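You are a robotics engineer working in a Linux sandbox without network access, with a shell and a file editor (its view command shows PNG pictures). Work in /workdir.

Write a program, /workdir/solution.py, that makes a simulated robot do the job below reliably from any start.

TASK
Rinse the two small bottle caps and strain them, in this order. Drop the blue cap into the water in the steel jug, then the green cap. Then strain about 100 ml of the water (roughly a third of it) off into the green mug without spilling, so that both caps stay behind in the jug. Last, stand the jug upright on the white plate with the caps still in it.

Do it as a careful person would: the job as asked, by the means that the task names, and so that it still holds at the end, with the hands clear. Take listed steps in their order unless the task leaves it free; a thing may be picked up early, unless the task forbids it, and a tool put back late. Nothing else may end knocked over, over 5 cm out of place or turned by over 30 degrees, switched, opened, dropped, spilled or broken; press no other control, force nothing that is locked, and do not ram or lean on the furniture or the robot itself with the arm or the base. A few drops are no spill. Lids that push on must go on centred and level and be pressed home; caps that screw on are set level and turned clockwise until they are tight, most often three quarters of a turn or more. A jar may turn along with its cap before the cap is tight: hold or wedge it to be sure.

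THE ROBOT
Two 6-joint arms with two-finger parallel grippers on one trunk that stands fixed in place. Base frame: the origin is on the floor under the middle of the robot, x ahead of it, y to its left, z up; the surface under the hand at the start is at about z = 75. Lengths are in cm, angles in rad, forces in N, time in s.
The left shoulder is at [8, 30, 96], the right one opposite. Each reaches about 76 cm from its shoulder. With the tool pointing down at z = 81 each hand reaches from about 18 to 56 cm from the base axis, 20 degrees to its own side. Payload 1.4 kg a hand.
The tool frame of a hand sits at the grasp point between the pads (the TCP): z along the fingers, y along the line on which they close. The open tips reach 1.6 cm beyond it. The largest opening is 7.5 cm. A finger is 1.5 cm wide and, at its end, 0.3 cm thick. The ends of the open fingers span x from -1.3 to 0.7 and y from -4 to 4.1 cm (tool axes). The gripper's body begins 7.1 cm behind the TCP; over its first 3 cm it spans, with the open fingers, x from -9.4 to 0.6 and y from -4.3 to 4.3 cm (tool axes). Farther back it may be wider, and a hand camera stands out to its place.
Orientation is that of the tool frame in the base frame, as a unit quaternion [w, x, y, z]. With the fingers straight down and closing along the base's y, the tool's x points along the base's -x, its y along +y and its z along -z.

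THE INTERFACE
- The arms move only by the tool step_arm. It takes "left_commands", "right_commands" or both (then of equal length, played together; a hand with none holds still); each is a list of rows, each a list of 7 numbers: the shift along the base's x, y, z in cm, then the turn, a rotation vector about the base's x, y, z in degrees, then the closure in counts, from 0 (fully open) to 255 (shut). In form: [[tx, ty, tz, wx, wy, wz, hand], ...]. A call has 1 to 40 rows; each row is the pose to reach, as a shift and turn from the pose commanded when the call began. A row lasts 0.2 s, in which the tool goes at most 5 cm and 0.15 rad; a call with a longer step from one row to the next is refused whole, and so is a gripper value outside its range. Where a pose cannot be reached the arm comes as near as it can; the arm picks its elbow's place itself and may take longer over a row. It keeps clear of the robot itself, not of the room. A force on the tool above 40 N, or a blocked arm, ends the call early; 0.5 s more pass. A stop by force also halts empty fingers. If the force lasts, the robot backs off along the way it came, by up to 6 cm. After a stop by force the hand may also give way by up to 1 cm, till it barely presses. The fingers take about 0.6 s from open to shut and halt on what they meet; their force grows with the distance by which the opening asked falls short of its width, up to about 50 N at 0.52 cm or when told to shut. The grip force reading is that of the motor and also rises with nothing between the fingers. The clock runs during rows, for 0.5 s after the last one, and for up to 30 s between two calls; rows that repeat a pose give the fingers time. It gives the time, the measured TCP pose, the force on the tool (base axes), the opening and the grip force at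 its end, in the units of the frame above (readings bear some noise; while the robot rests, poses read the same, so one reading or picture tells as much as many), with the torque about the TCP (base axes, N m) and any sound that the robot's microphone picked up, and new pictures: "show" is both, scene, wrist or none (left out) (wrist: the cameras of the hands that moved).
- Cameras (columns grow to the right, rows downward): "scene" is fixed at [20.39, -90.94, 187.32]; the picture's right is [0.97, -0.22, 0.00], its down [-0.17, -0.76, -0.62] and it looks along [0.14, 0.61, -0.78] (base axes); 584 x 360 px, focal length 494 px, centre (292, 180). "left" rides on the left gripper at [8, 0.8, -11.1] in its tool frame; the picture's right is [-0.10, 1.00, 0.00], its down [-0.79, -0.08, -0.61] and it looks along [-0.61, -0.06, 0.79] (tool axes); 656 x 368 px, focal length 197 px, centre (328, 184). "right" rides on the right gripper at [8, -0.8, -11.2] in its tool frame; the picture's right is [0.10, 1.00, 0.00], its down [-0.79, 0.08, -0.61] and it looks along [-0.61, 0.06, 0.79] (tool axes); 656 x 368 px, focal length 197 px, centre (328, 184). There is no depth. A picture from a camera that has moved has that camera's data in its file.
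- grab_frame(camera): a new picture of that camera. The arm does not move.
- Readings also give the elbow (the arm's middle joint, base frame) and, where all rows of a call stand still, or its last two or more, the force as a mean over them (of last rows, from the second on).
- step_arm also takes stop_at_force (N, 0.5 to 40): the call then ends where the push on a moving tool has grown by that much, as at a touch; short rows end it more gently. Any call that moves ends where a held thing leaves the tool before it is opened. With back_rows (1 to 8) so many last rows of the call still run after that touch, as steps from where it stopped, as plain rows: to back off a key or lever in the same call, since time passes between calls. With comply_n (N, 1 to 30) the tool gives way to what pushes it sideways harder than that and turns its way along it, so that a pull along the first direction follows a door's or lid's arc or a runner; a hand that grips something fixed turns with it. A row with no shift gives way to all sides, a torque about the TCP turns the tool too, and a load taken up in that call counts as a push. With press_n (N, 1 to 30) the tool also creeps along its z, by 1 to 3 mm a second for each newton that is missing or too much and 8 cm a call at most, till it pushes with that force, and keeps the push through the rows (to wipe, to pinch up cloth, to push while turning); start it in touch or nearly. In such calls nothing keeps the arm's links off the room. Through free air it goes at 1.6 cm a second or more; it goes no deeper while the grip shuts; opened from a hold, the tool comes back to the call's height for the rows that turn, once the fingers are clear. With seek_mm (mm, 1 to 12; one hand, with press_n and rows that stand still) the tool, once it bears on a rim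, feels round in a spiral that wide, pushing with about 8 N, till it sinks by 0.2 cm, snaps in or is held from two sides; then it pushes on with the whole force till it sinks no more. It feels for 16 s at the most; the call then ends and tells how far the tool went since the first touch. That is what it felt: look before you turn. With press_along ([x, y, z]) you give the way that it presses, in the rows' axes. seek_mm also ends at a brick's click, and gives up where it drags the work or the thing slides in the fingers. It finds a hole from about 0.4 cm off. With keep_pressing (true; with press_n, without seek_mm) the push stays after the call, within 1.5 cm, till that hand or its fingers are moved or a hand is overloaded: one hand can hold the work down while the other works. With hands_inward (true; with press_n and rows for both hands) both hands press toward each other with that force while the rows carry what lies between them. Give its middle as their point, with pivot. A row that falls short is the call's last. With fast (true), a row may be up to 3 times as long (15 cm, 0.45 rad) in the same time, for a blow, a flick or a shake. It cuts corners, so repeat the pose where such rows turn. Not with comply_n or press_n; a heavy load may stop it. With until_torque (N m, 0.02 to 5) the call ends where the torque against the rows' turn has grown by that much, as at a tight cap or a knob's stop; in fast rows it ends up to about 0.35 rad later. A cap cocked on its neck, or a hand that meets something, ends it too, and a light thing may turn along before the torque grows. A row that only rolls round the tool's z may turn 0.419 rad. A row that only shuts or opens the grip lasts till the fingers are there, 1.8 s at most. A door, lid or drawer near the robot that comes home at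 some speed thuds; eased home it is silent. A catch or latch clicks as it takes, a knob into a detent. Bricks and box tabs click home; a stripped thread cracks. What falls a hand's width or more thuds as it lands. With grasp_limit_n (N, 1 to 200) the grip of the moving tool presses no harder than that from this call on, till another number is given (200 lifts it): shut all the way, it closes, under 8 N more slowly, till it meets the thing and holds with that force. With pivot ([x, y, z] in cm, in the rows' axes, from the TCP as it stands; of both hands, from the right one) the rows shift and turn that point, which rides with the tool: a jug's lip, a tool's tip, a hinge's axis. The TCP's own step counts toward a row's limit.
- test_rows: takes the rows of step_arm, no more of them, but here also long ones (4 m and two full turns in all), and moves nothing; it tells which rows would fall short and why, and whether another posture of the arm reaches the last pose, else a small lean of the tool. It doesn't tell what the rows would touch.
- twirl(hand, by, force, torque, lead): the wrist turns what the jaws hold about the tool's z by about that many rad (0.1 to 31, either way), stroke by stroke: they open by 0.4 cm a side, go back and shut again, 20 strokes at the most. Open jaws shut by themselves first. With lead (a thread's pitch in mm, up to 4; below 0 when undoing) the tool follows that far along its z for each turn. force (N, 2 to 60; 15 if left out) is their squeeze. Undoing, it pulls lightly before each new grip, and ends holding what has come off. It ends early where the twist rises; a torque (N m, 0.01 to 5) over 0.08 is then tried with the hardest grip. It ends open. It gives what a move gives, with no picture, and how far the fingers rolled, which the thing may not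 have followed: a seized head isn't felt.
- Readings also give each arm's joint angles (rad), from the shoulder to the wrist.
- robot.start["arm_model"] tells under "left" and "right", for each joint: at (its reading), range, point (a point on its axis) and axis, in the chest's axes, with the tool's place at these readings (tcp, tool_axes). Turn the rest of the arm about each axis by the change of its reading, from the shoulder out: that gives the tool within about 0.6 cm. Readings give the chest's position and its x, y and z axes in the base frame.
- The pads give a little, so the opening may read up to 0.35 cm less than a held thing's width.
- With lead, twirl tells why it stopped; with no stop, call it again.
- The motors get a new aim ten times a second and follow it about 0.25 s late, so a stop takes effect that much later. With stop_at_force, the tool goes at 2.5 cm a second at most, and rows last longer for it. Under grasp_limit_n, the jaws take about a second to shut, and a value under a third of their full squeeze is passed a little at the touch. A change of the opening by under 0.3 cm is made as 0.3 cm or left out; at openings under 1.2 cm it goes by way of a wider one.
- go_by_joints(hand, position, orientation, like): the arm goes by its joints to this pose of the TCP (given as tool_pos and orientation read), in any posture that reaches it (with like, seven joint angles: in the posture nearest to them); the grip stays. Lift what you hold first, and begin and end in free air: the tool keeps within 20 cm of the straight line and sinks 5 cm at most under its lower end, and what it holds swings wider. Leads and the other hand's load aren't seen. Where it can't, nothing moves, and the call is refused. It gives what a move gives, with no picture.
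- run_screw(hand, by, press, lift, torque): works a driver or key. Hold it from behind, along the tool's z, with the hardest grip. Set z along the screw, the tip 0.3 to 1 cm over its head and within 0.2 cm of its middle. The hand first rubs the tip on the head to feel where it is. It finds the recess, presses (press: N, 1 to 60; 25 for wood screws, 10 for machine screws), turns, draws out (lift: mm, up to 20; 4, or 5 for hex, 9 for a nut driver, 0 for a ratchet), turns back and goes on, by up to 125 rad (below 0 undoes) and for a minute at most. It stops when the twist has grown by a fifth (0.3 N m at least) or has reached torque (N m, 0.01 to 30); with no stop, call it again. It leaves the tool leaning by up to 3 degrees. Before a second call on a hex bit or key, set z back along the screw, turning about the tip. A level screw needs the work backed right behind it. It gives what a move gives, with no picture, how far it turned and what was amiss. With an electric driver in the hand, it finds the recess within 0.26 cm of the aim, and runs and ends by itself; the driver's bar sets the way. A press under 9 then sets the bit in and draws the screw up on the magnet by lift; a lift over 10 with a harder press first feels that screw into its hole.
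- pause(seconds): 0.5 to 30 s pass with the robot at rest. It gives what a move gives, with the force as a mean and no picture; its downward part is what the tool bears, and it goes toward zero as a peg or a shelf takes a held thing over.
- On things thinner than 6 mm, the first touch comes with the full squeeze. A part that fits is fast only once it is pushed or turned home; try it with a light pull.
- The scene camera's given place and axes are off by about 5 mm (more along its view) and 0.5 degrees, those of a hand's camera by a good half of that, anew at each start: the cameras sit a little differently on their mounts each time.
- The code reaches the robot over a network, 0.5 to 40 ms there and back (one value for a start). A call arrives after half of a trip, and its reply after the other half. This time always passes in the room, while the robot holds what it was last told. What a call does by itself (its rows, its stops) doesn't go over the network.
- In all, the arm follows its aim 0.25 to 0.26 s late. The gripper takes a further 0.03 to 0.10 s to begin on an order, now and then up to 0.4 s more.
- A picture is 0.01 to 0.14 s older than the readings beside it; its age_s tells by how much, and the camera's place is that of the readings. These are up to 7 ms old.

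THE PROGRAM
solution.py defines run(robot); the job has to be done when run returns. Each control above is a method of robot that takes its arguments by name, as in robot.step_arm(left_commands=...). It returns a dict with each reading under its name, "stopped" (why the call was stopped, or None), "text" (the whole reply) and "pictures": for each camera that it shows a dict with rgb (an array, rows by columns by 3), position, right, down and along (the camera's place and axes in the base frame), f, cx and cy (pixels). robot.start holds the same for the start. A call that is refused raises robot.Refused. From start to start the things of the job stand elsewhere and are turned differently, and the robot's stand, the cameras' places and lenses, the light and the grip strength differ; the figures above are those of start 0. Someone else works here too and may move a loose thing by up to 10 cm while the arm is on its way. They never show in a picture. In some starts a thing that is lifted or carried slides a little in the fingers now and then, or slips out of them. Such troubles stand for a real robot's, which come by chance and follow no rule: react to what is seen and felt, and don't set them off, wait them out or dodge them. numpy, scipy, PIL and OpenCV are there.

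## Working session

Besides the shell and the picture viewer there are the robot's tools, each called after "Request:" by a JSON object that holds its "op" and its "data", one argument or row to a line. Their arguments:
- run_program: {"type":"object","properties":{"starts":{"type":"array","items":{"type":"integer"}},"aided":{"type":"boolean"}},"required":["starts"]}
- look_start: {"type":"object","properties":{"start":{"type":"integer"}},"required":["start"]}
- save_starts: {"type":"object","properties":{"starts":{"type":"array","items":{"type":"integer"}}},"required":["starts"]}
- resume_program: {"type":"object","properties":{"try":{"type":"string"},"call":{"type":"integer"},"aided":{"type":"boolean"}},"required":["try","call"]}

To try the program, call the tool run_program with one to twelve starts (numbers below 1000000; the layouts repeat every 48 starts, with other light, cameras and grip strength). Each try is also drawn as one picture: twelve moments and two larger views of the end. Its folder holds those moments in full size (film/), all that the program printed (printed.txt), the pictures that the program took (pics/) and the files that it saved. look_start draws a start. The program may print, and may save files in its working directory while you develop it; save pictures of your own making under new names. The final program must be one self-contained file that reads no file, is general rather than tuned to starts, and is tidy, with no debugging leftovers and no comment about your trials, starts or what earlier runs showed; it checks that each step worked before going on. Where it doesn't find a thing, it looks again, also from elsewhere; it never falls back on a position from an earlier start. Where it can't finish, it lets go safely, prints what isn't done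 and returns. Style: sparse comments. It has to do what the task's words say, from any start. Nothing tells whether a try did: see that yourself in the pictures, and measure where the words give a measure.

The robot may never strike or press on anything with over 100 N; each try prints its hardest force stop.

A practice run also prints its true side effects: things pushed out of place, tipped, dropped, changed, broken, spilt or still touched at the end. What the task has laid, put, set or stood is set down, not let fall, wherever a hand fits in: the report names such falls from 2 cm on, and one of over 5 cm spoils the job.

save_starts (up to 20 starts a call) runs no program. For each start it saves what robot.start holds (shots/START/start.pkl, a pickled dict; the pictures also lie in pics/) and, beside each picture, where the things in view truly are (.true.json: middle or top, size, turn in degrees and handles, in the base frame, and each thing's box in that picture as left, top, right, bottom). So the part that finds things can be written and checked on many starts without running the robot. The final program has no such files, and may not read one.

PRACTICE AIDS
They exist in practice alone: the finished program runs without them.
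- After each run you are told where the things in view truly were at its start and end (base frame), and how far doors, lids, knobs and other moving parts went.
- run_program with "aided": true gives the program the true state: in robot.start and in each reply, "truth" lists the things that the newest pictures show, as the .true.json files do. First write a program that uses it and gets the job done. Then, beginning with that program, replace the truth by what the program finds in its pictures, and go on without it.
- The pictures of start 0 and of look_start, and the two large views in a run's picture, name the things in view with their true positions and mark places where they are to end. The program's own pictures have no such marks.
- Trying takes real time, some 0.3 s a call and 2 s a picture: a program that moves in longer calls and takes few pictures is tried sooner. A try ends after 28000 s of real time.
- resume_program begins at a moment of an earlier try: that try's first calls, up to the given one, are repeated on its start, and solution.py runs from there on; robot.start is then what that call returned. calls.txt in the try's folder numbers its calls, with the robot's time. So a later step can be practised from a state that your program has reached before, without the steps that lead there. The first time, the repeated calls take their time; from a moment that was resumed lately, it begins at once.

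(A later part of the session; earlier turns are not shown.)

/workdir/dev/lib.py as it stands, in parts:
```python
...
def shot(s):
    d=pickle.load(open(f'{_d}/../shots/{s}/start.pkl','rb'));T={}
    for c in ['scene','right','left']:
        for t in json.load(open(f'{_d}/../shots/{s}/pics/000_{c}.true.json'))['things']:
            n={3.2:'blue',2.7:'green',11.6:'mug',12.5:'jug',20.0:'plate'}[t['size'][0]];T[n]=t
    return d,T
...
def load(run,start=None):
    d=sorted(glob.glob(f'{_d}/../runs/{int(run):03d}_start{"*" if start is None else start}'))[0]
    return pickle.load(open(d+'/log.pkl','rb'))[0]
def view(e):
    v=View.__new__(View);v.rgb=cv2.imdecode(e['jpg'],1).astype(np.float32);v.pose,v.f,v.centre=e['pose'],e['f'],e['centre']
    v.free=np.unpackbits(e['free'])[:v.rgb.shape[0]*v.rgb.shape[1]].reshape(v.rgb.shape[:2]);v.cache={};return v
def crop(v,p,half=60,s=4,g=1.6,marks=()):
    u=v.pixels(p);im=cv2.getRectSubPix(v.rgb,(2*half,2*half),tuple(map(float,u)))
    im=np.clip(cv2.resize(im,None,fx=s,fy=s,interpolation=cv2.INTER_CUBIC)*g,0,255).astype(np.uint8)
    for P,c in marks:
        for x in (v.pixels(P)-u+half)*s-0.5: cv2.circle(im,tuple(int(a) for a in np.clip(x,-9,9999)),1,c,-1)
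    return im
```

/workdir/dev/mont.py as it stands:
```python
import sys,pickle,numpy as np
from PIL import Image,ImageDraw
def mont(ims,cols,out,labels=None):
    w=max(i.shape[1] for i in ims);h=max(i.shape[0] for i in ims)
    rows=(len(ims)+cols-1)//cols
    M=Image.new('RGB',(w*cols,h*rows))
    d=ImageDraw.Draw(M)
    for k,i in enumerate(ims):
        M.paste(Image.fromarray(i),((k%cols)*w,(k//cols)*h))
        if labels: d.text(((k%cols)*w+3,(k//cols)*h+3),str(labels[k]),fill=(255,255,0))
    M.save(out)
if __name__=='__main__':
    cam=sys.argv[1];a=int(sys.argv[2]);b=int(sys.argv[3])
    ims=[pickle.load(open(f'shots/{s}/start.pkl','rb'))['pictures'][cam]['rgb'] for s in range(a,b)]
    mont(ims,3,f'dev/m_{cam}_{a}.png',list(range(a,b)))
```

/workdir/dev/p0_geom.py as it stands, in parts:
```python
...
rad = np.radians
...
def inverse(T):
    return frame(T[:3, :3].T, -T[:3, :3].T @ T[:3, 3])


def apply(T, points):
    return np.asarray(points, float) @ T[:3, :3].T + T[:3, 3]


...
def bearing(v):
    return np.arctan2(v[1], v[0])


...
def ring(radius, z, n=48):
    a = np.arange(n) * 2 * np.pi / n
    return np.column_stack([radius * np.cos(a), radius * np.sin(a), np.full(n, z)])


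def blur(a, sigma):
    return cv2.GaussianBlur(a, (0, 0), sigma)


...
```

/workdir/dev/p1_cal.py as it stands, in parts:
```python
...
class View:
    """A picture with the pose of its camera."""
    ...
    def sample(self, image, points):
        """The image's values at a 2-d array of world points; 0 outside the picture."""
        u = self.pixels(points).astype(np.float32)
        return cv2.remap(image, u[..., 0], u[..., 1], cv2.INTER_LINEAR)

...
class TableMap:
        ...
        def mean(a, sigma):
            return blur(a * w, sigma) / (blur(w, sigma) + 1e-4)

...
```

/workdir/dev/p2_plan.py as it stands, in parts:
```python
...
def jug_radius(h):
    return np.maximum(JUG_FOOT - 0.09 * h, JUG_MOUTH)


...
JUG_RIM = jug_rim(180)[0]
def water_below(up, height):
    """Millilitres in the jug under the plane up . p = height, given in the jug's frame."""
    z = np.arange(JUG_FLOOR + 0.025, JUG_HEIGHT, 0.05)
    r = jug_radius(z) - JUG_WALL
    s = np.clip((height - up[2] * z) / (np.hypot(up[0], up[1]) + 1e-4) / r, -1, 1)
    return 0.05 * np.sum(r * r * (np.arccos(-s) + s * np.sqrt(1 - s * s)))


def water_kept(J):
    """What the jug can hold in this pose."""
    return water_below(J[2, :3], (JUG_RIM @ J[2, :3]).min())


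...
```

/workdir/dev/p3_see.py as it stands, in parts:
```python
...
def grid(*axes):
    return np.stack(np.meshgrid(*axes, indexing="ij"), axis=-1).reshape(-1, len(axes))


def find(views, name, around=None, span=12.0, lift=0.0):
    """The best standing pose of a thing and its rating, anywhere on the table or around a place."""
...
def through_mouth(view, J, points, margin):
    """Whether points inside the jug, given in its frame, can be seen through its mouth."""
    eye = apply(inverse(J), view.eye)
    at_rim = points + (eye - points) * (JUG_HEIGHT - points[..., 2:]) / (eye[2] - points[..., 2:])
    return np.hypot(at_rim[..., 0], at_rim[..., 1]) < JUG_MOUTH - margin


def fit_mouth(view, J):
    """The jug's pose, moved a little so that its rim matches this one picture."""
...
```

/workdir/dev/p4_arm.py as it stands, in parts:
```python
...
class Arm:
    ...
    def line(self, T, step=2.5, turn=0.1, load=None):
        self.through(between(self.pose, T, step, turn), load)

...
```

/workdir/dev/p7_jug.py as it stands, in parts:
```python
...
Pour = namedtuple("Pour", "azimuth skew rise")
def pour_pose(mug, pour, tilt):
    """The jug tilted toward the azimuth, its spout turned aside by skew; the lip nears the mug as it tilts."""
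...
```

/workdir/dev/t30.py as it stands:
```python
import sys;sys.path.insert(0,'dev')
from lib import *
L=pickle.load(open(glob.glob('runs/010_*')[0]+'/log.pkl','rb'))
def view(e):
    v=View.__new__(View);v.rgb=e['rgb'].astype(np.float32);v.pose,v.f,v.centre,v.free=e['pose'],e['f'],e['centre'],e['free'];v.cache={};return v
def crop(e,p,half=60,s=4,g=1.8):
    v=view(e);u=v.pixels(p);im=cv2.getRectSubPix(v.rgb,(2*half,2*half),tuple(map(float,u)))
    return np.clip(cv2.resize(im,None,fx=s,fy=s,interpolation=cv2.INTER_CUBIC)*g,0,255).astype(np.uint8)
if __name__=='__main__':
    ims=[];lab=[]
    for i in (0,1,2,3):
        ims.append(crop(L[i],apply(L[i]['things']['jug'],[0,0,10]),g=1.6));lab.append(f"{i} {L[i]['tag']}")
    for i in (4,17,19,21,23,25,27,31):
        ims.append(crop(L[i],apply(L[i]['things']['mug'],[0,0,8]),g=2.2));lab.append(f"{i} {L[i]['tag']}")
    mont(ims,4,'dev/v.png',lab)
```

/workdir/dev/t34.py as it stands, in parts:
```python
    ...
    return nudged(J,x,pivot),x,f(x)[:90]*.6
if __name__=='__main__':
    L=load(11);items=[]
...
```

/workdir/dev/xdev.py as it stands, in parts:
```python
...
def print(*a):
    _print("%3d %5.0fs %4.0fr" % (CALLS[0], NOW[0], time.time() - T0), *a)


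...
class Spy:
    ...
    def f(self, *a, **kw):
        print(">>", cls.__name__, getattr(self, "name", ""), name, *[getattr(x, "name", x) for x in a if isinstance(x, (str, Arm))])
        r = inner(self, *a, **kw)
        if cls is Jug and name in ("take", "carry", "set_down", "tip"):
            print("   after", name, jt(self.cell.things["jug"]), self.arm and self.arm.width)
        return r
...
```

```bash
cd /workdir; cat runs/013_start6/printed.txt | head -120
```

```text
 41     0s    6r >> Cell  study jug
 43   120s   18r    find [0] jug 0.78 [43.38  5.14] [-0.77  0.2  -0.58]
 43   120s   18r >> Cell  study mug
 46   132s   34r    find [1] mug 0.37 [ 49.23 -14.8 ] [-0.73 -0.05 -0.3 ]
 46   132s   34r >> Cell  study plate
 49   144s   55r    find [2] plate 0.55 [57.47 38.2 ] [-0.93  0.3   0.  ]
 50   144s   57r >> Cap blue pick
 53   150s   66r    find [4] jug 0.46 [43.55  5.06] [-0.6   0.12 -1.67]
 53   150s   66r    find [4] mug 0.65 [ 49.33 -14.69] [  -0.64    0.06 -170.05]
 53   150s   66r    find [4] blue 0.90 [36.29 19.4 ] [-0.71  0.3   0.  ]
 55   153s   70r    find [5] blue 0.90 [36.25 19.39] [-0.75  0.29  0.  ]
 58   159s   77r    shut left 3.09 13.3
 59   161s   80r >> Cap blue drop
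 61   166s   90r    find [6] jug 0.74 [43.42  5.06] [-0.73  0.12 -1.54]
 65   170s   97r    find [7] jug 0.72 [43.44  5.14] [-0.71  0.2  -1.71]
 69   175s  106r >> Cap blue in_jug
 69   175s  106r >> Cell  study jug
 71   179s  114r    find [8] jug 0.69 [43.45  5.12] [-0.7   0.19 -0.34]
 71   179s  114r    inside [8] blue 0.0 [44.1, 4.4, 76.0]
 71   179s  114r >> Cell  study jug
 73   182s  122r    find [9] jug 0.62 [43.42  5.09] [-0.73  0.15 -0.3 ]
 73   182s  122r    inside [9] blue 0.0 [44.1, 4.4, 76.0]
 74   182s  124r    find [8] blue 0.00 [23.56  6.7 ] [-20.54   2.3    0.  ]
 74   182s  124r    find [8] blue 0.06 [16.12 -0.72] [-27.98  -5.12   0.  ]
 74   182s  124r    find [9] blue 0.00 [23.56  6.7 ] [-20.54   2.3    0.  ]
 74   182s  124r    find [9] blue 0.05 [15.45  0.67] [-28.65  -3.73   0.  ]
 74   182s  124r    find [10] blue 0.14 [24.63 10.36] [-19.47   5.96   0.  ]
 74   182s  124r    find [10] blue 0.21 [16.08 -2.83] [-28.02  -7.23   0.  ]
 75   182s  126r >> Cap green pick
 78   188s  134r    find [12] jug 0.47 [43.47  5.27] [-0.68  0.33  0.24]
 78   188s  134r    find [12] mug 0.66 [ 49.23 -14.67] [ -0.73   0.08 -69.58]
 78   188s  134r    find [12] green 0.91 [30.22 -1.62] [-0.78  0.28  0.  ]
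 80   190s  139r    find [13] green 0.90 [30.26 -1.55] [-0.74  0.35  0.  ]
 85   198s  155r    shut left 2.65 15.4
 86   201s  161r >> Cap green drop
 88   204s  170r    find [14] jug 0.74 [43.41  5.2 ] [-0.74  0.26 -1.33]
 90   206s  174r    find [15] jug 0.68 [43.52  5.09] [-0.63  0.15 -1.95]
 94   211s  184r    off left [ 0.18 -0.18  0.58] 1.1 deg load 0.00
 95   212s  185r >> Cap green in_jug
 95   212s  185r >> Cell  study jug
 97   217s  192r    find [16] jug 0.71 [43.39  5.28] [-0.76  0.34 -0.71]
 97   217s  192r    inside [16] green 0.0 [44.5, 4.8, 77.2]
 97   217s  192r >> Cell  study jug
 99   220s  198r    find [17] jug 0.81 [43.44  5.25] [-0.71  0.31  0.79]
 99   220s  198r    inside [17] green 0.0 [44.5, 4.8, 77.2]
100   220s  199r    find [16] green 0.00 [19.01  4.88] [-25.49   0.08   0.  ]
100   220s  199r    find [16] green 0.00 [16.54  5.08] [-27.96   0.28   0.  ]
100   220s  199r    find [17] green 0.01 [17.84  8.08] [-26.66   3.28   0.  ]
100   220s  200r    find [17] green 0.00 [16.89  7.14] [-27.61   2.34   0.  ]
100   220s  200r    find [18] green 0.00 [19.56 -1.54] [-24.94  -6.34   0.  ]
100   220s  200r    find [18] green 0.01 [ 17.15 -45.19] [-27.35 -49.99   0.  ]
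100   220s  200r >> Jug  strain
100   220s  200r >> Cell  study jug
102   225s  205r    find [19] jug 0.85 [43.39  5.22] [-0.76  0.28 -0.71]
102   225s  205r    level [19] 6.31 plain 0.39 -> 288 ml
103   225s  208r plan pour_options right handle lean 65 at 0 None 1.4s
103   225s  208r >> Jug  take right
112   252s  237r    shut right 1.24 53.1
114   256s  246r    after take true [42.3, 4.3, 83.9] yaw -153.0 tilt 1 (call 114) | believed [41.39  4.46 83.89] yaw -153 tilt 0.7 1.24
114   256s  247r >> Jug  carry
116   265s  268r    after carry true [41.5, -25.6, 84.1] yaw -131.0 tilt 0 (call 116) | believed [ 40.42 -25.31  84.12] yaw -131 tilt 0.0 1.24
117   265s  269r >> Jug  inspect
119   274s  287r    held [23] 0.75 slid [-0.15  0.48 -0.19] -0.1 true [41.5, -25.6, 84.1] yaw -131.0 tilt 0 (call 119) | believed [ 40.88 -25.5   83.92] yaw -131 tilt 0.1
119   274s  287r    level [23] 6.47 plain 0.48 -> 294 ml
119   274s  287r    find [22, 23] mug 0.44 [ 49.28 -14.75] [-0.69  0.    0.46]
120   283s  308r >> Jug  carry
121   284s  310r    after carry true [41.5, -25.6, 84.1] yaw -131.0 tilt 0 (call 121) | believed [ 40.4  -25.26  84.11] yaw -131 tilt 0.2 1.24
121   284s  310r >> Jug  tip
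121   284s  310r tip az 30 skew 0 rise 0.0 water 294 keep 206
132   309s  551r    after tip true [41.5, -25.6, 84.1] yaw -131.0 tilt 1 (call 132) | believed [ 40.38 -25.3   84.13] yaw -131 tilt 0.5 1.24
132   309s  552r >> Jug  carry
133   310s  555r    after carry true [41.4, -25.4, 84.2] yaw -131.0 tilt 1 (call 133) | believed [ 40.3  -25.1   84.19] yaw -131 tilt 0.3 1.24
134   310s  556r >> Jug  inspect
136   319s  575r    held [26] 0.72 slid [-0.18  0.48 -0.27] 1.0 true [41.4, -25.4, 84.2] yaw -131.0 tilt 1 (call 136) | believed [ 40.79 -25.27  83.99] yaw -131 tilt 1.3
136   319s  575r    level [26] 5.54 plain 0.32 -> 256 ml
136   319s  575r    find [25, 26] mug 0.47 [ 49.27 -14.67] [-0.67  0.08 -0.37]
137   328s  592r >> Jug  carry
138   329s  594r    after carry true [41.4, -25.4, 84.1] yaw -131.0 tilt 0 (call 138) | believed [ 40.33 -25.14  84.1 ] yaw -131 tilt 0.1 1.24
138   329s  594r >> Jug  tip
138   329s  594r tip az 30 skew 0 rise 0.0 water 256 keep 144
148   354s  818r    after tip true [41.3, -25.6, 84.0] yaw -130.0 tilt 1 (call 148) | believed [ 40.19 -25.29  84.  ] yaw -130 tilt 0.6 1.24
148   354s  818r >> Jug  carry
149   355s  822r    after carry true [41.4, -25.5, 84.0] yaw -131.0 tilt 0 (call 149) | believed [ 40.3  -25.17  84.  ] yaw -131 tilt 0.2 1.24
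150   355s  823r >> Jug  inspect
152   364s  846r    held [29] 0.73 slid [-0.15  0.48 -0.23] 0.3 true [41.4, -25.5, 84.0] yaw -131.0 tilt 0 (call 152) | believed [ 40.76 -25.36  83.79] yaw -131 tilt 0.4
152   364s  846r    level [29] 3.95 plain 0.34 -> 184 ml
152   364s  846r about 109 ml are in the mug
152   364s  846r >> Jug  serve
153   364s  851r plan plate_options right handle lean 65 at 0 (array([ 40., -24.]), 140) 0.5s
153   364s  851r >> Jug  carry
154   372s  873r    after carry true [39.4, -23.5, 83.9] yaw 139.0 tilt 0 (call 154) | believed [ 38.56 -23.11  83.87] yaw 139 tilt 0.5 1.24
154   372s  873r >> Jug  set_down
161   384s  900r    after set_down true [39.5, -23.2, 80.5] yaw 140.0 tilt 0 (call 161) | believed [ 38.58 -22.81  80.5 ] yaw 140 tilt 0.0 None
161   384s  900r >> Cell  study jug
164   398s  922r    find [31] jug 0.73 [ 39.95 -24.16] [-0.96  0.23  0.49]
164   398s  922r    level [31] 3.94 plain 0.64 -> 184 ml
165   398s  924r plan plate_options left handle lean 55 at 0 None 0.2s
165   398s  924r >> Jug  take left
173   420s  951r    shut left 1.2 52.9
174   423s  955r    off left [-0.05  0.14 -0.68] 0.8 deg load 0.36
176   425s  961r    after take true [39.5, -23.3, 84.1] yaw 141.0 tilt 0 (call 176) | believed [ 38.64 -22.97  84.16] yaw 140 tilt 0.4 1.2
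176   425s  961r >> Jug  carry
180   442s  997r    after carry true [56.5, 37.6, 84.7] yaw -170.0 tilt 0 (call 180) | believed [55.71 37.92 84.65] yaw -171 tilt 0.1 1.2
181   442s  998r >> Jug  set_down
188   454s 1015r    after set_down true [56.4, 37.7, 81.1] yaw -170.0 tilt 0 (call 188) | believed [55.64 37.91 81.1 ] yaw -171 tilt 0.0 None
188   454s 1015r >> Cell  study jug
190   462s 1024r    find [35] jug 0.69 [57.59 38.45] [-0.63  0.43 -0.97]
190   462s 1024r    find [35] plate 0.39 [57.7  38.14] [-0.7   0.24  0.  ]
191   469s 1029r done
```

View /workdir/runs/013_start6/film.png

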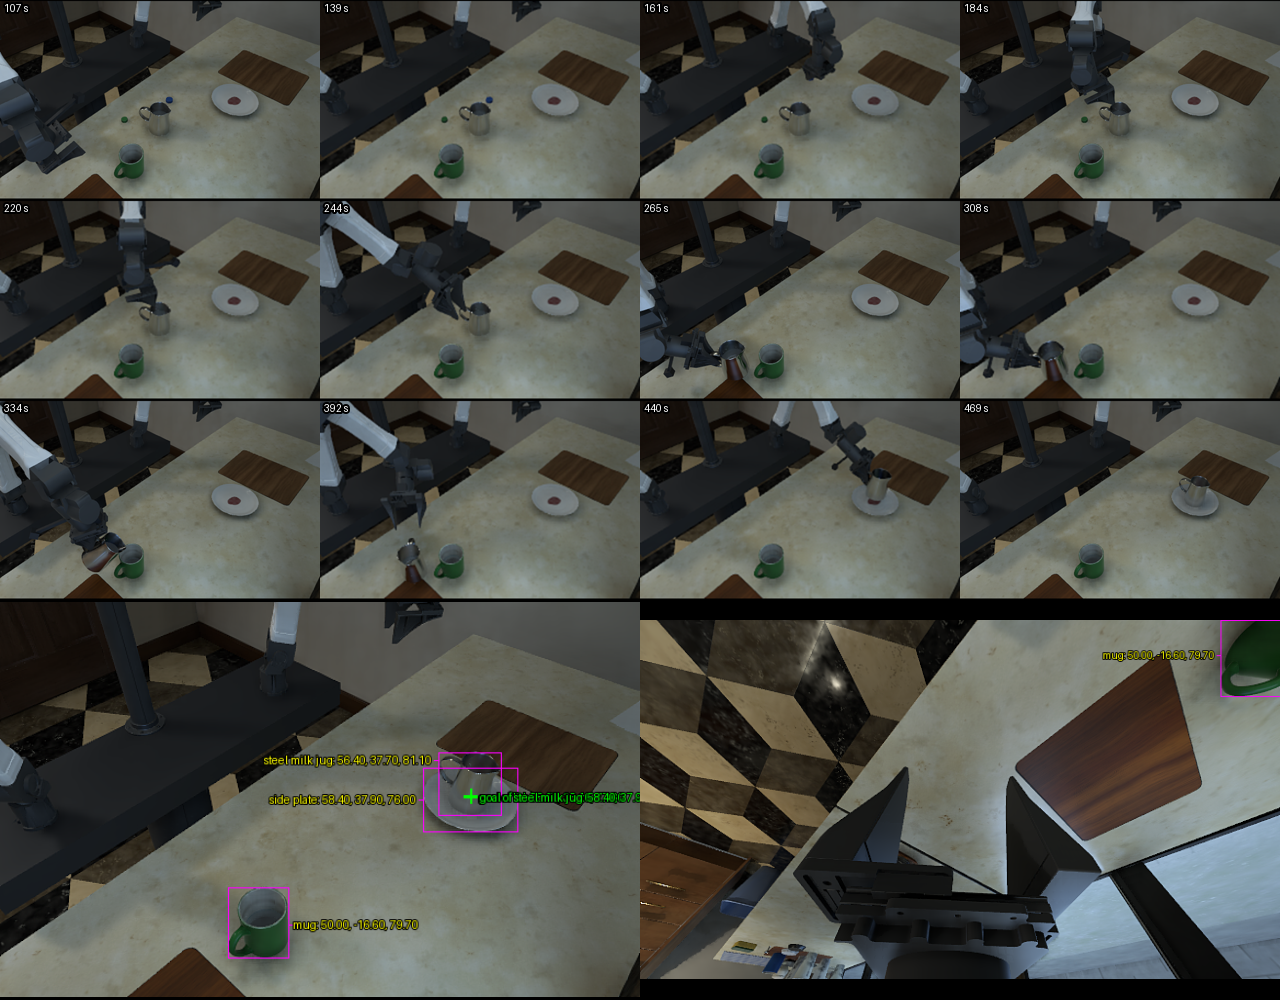

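```bash
cd /workdir; cat > dev/t39.py <<'E'
import sys;sys.path.insert(0,'dev')
from lib import *
L=load(*sys.argv[1].split(':'))
ims=[];lab=[]
for i,e in enumerate(L):
    for n in e['notes']:
        v=view(e)
        if n[0]=='level':
            J=fit_mouth(v,n[1]);eye=apply(inverse(J),v.eye)
            a=bearing(eye)+np.pi+np.linspace(-1.2,1.2,9);r=jug_radius(n[2])-.1
            W=np.c_[r*np.cos(a),r*np.sin(a),np.full(9,n[2]+.15)]
            ims.append(crop(v,apply(J,[0,0,10]),55,3,1.5,[(apply(J,JUG_RIM[::8]),(255,0,0)),(apply(J,W),(255,255,0))]));lab.append('%d %.2f %.2f'%(i,n[2],n[3]))
        if n[0]=='inside':
            ims.append(crop(v,apply(n[1],[0,0,10]),55,3,1.5));lab.append('%d %s %.1f'%(i,n[2],n[3]))
for i in eval(sys.argv[2]) if len(sys.argv)>2 else []:
    ims.append(crop(view(L[i]),apply(L[i]['things']['mug'],[0,0,8]),33,5,1.8));lab.append(str(i))
mont(ims,5,'dev/v.png',lab)
E
python3 dev/t39.py 13 "[22,23,25,26,28,29]"; python3 - <<'E'
import sys;sys.path.insert(0,'/workdir/dev')
from lib import *
for t in range(44,72,3): print(t,round(water_kept(pour_pose(np.zeros(3),Pour(0,0,0),rad(t)))),end='; ')
E
```

```text
44 300; 47 279; 50 255; 53 228; 56 199; 59 170; 62 143; 65 118; 68 94; 71 72; 
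```

View /workdir/dev/v.png

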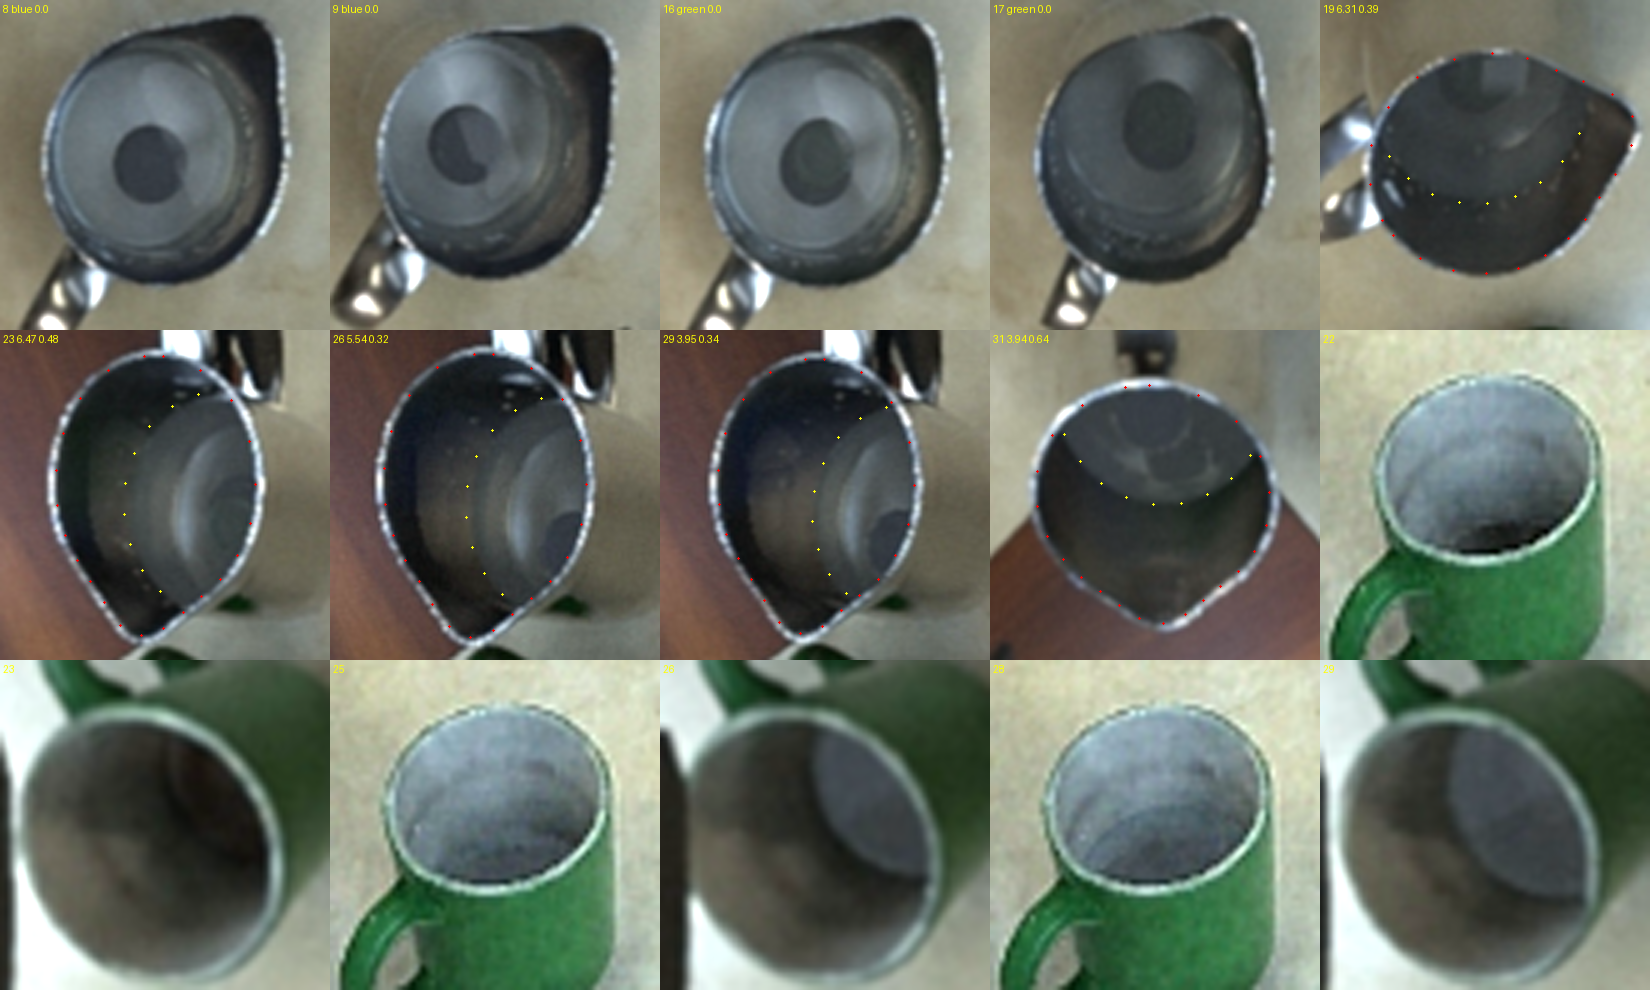

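View /workdir/dev/m_scene_0.png

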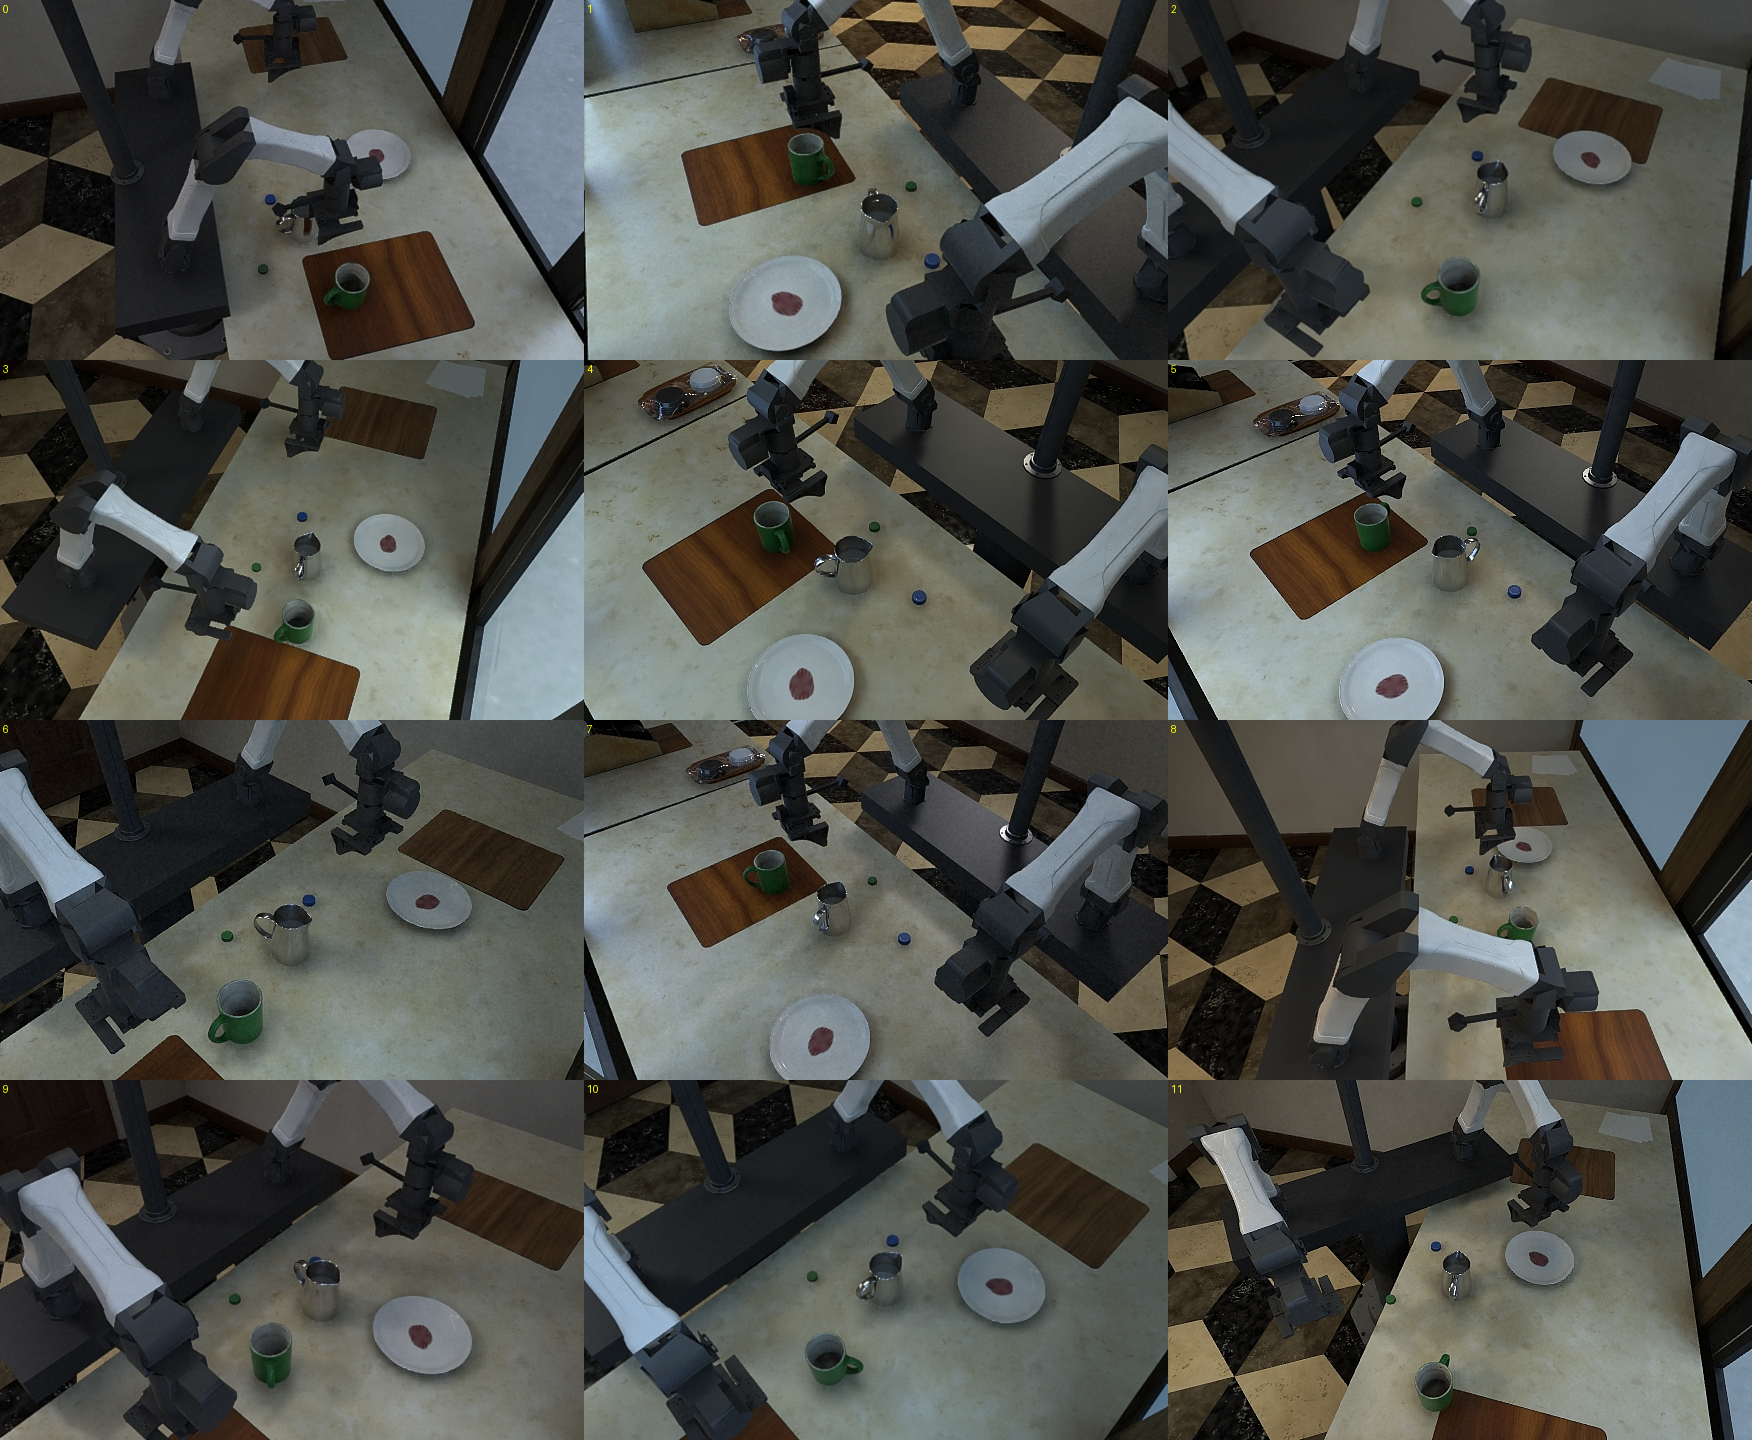

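```bash
cd /workdir; cat > dev/t40.py <<'E'
import sys;sys.path.insert(0,'dev')
from lib import *
def unwrap(v,T,radius,H,mouth,span=100):
    eye=apply(inverse(T),v.eye);a0=bearing(eye)+np.pi
    h=np.arange(H,-0.01,-0.025);a=a0+rad(np.linspace(-span,span,240))
    r=radius(h)[:,None]
    P=np.dstack([r*np.cos(a),r*np.sin(a),h[:,None]+0*a])
    return v.sample(v.rgb,apply(T,P)),h
def show(im,h,g):
    o=np.clip(im*g,0,255).astype(np.uint8).copy()
    for k in range(int(h[0])+1):
        y=int(round((h[0]-k)/0.025));cv2.line(o,(0,y),(12,y),(255,255,0),1);cv2.line(o,(117,y),(123,y),(255,255,0),1);cv2.putText(o,str(k),(14,y+4),0,0.4,(255,255,0))
    return o
if __name__=='__main__':
    L=load(13);ims=[];lab=[]
    for i,e in enumerate(L):
        for n in e['notes']:
            if n[0]=='level':
                v=view(e);ims.append(show(*unwrap(v,fit_mouth(v,n[1]),lambda h:jug_radius(h)-.1,12,9),2.5));lab.append('%d %.2f'%(i,n[2]))
    for i in (1,23,26,29,31,22,25,28):
        v=view(L[i]);M,s=find([v],'mug',L[i]['things']['mug'][:3,3],2);print(i,M[:3,3],s,apply(inverse(M),v.eye))
        ims.append(show(*unwrap(v,M,lambda h:3.55+0*h,12,9),2.0 if L[i]['tag']=='scene' else 2.8));lab.append('mug %d'%i)
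    mont(ims,7,'dev/v.png',lab)
    for s in range(36):
        d,T=shot(s);m=np.array(T['mug']['centre']);print(s,'%.0f/%.0f'%(np.hypot(m[0]-8,m[1]-30),np.hypot(m[0]-8,m[1]+30)),end='; ')
E
python3 dev/t40.py
```

```text
1 [ 49.23 -14.78  75.  ] 0.3628880229402095 [ 4.55 -8.83 24.73]
23 [ 48.95 -14.92  75.  ] 0.32626127644821445 [ -6.69 -12.28  31.5 ]
26 [ 49.08 -14.95  75.  ] 0.3739658827172186 [ -6.99 -12.46  31.3 ]
29 [ 49.09 -14.92  75.  ] 0.3476770851347181 [ -6.85 -12.52  31.58]
31 [ 49.06 -14.88  75.  ] 0.4797991216182709 [  1.33 -15.43  26.55]
22 [ 49.27 -14.67  75.  ] 0.5712475180625916 [29.17 36.86 78.1 ]
25 [ 49.28 -14.66  75.  ] 0.5681824684143066 [29.19 36.85 78.12]
28 [ 49.27 -14.64  75.  ] 0.5761736035346985 [29.2  36.86 78.12]
0 81/38; 1 70/37; 2 63/51; 3 72/51; 4 73/43; 5 70/37; 6 63/44; 7 79/47; 8 48/52; 9 52/39; 10 56/44; 11 72/62; 12 61/49; 13 65/52; 14 62/43; 15 61/41; 16 65/52; 17 52/50; 18 66/44; 19 64/48; 20 81/62; 21 71/41; 22 72/48; 23 64/54; 24 59/45; 25 67/42; 26 64/45; 27 64/47; 28 67/48; 29 80/44; 30 82/59; 31 77/47; 32 69/42; 33 68/39; 34 76/48; 35 58/45; 
```

View /workdir/dev/v.png

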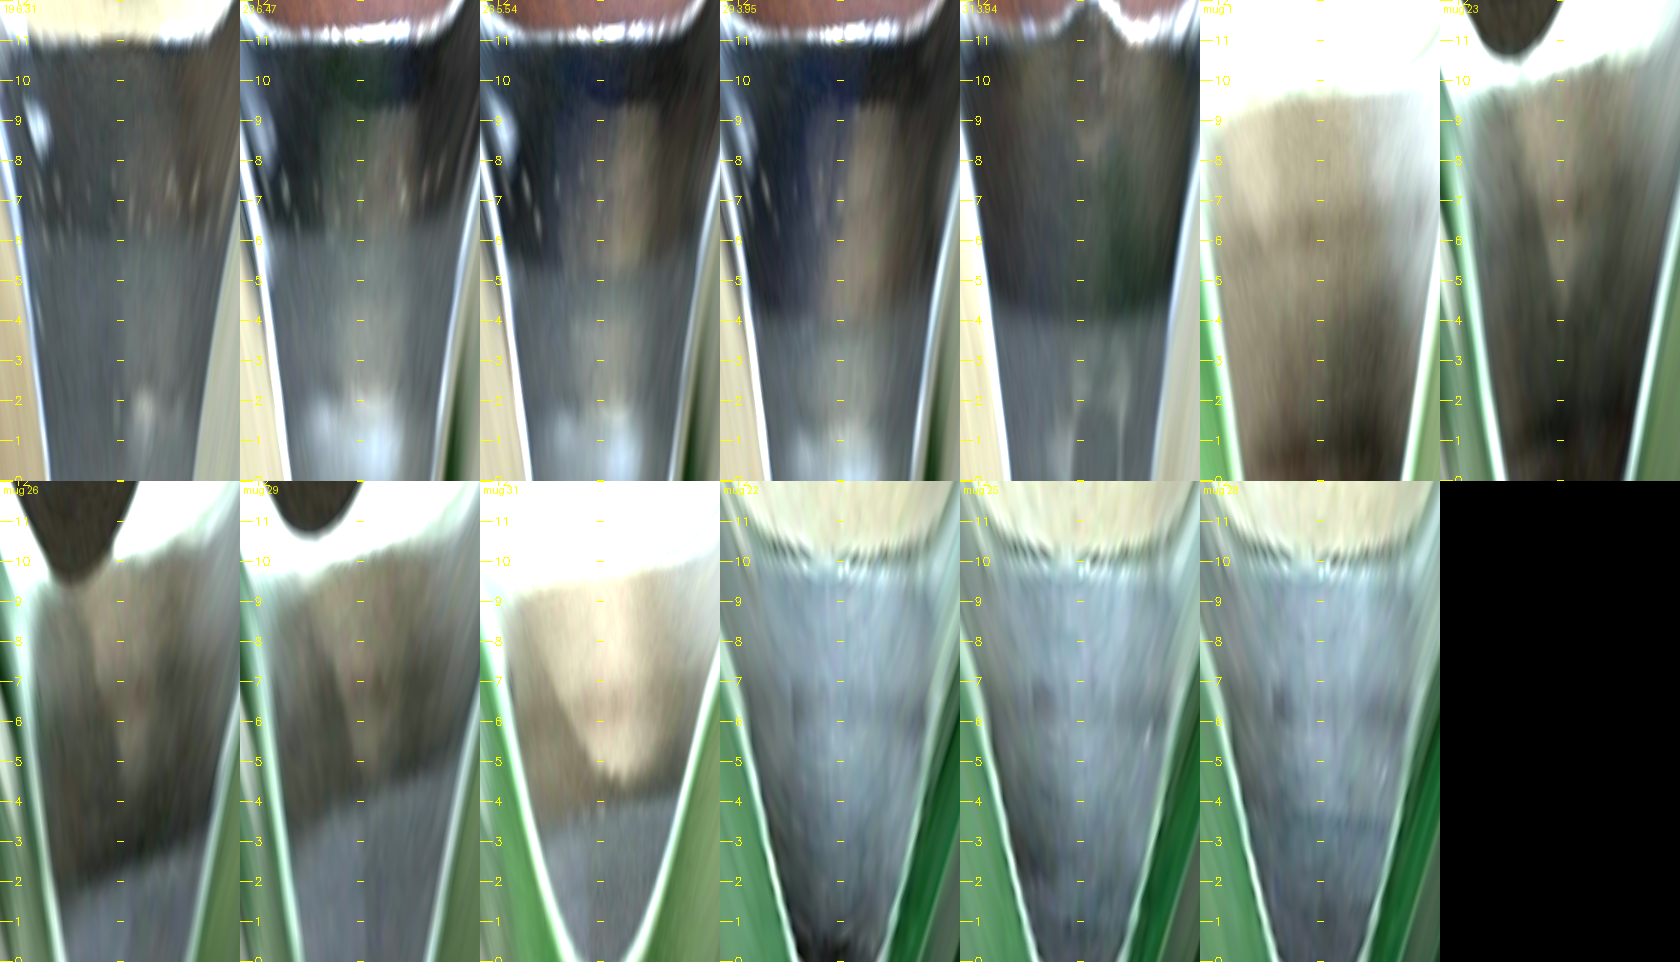

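```bash
cd /workdir; cat > dev/t41.py <<'E'
import sys;sys.path.insert(0,'dev')
from lib import *
import t30
for t in (50,53,55.3,56,59,61.9,65,68):
    J=pour_pose(np.zeros(3),Pour(0,0,0),rad(t));print(t,round(water_kept(J)),[round(water_below(J[2,:3],(ring(r,10.9,180)@J[2,:3]).min())) for r in (3.35,3.5,3.6)])
L=load(13);items=[(i,view(L[i]),L[i]['things']['jug']) for i in (0,6,7,8,9,16,17,35)]+[(100+i,t30.view(t30.L[i]),t30.L[i]['things']['jug']) for i in (0,1)]
ims=[];lab=[]
for i,v,J in items:
    P=grid(np.arange(-4,4,.1),np.arange(-4,4,.1),[2.5]).reshape(80,80,3);seen=through_mouth(v,J,P,.4)
    c=v.sample(np.log(blur(v.rgb,1.5)+8),apply(J,P))
    if not seen.any(): continue
    c=c-np.median(c[seen],axis=0);r,g,b=cv2.split(c)
    hb,hg=b-(r+g)/2,g-(r+b)/2
    print(i,[np.percentile(h[seen],[5,90,97]).round(3).tolist() for h in (hb,hg)])
    im=np.vstack([np.clip(128+c*250,0,255),np.clip(128+(c-c.mean(2,keepdims=True))*1500,0,255)])*np.vstack([seen,seen])[...,None]
    ims.append(cv2.resize(im.astype(np.uint8),None,fx=2,fy=2));lab.append(str(i))
mont(ims,10,'dev/v.png',lab)
ims=[]
for s in range(36):
    d,T=shot(s);v=View(d['pictures']['scene']);P=grid(np.arange(90,10,-.5),np.arange(60,-60,-.5),[75.]).reshape(160,240,3)
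    im=np.clip(v.sample(v.rgb,P)*1.3,0,255).astype(np.uint8).copy();f=lambda x,y:(int((60-y)*2),int((90-x)*2))
    cv2.rectangle(im,f(60+4,28+4),f(32-4,-24-4),(255,0,0),1);ims.append(im)
mont(ims,6,'dev/z.png',[str(s) for s in range(36)])
E
python3 dev/t41.py
```

```text
50 255 [303, 296, 291]
53 228 [282, 274, 268]
55.3 205 [263, 254, 248]
56 199 [257, 248, 241]
59 170 [230, 220, 213]
61.9 144 [203, 193, 187]
65 118 [176, 166, 159]
68 94 [150, 141, 134]
0 [[-0.09, 0.029, 0.038], [-0.01, 0.013, 0.022]]
6 [[-0.009, 0.031, 0.052], [-0.016, 0.006, 0.009]]
7 [[-0.065, 0.011, 0.076], [-0.01, 0.02, 0.024]]
8 [[-0.08, 0.051, 0.066], [-0.031, 0.012, 0.021]]
9 [[-0.08, 0.044, 0.059], [-0.026, 0.012, 0.019]]
16 [[-0.104, 0.028, 0.035], [-0.011, 0.026, 0.037]]
17 [[-0.051, 0.04, 0.066], [-0.012, 0.02, 0.039]]
35 [[-0.051, 0.053, 0.066], [-0.038, 0.011, 0.027]]
100 [[-0.089, 0.031, 0.039], [-0.011, 0.008, 0.02]]
101 [[-0.089, 0.045, 0.052], [-0.015, 0.012, 0.019]]
```

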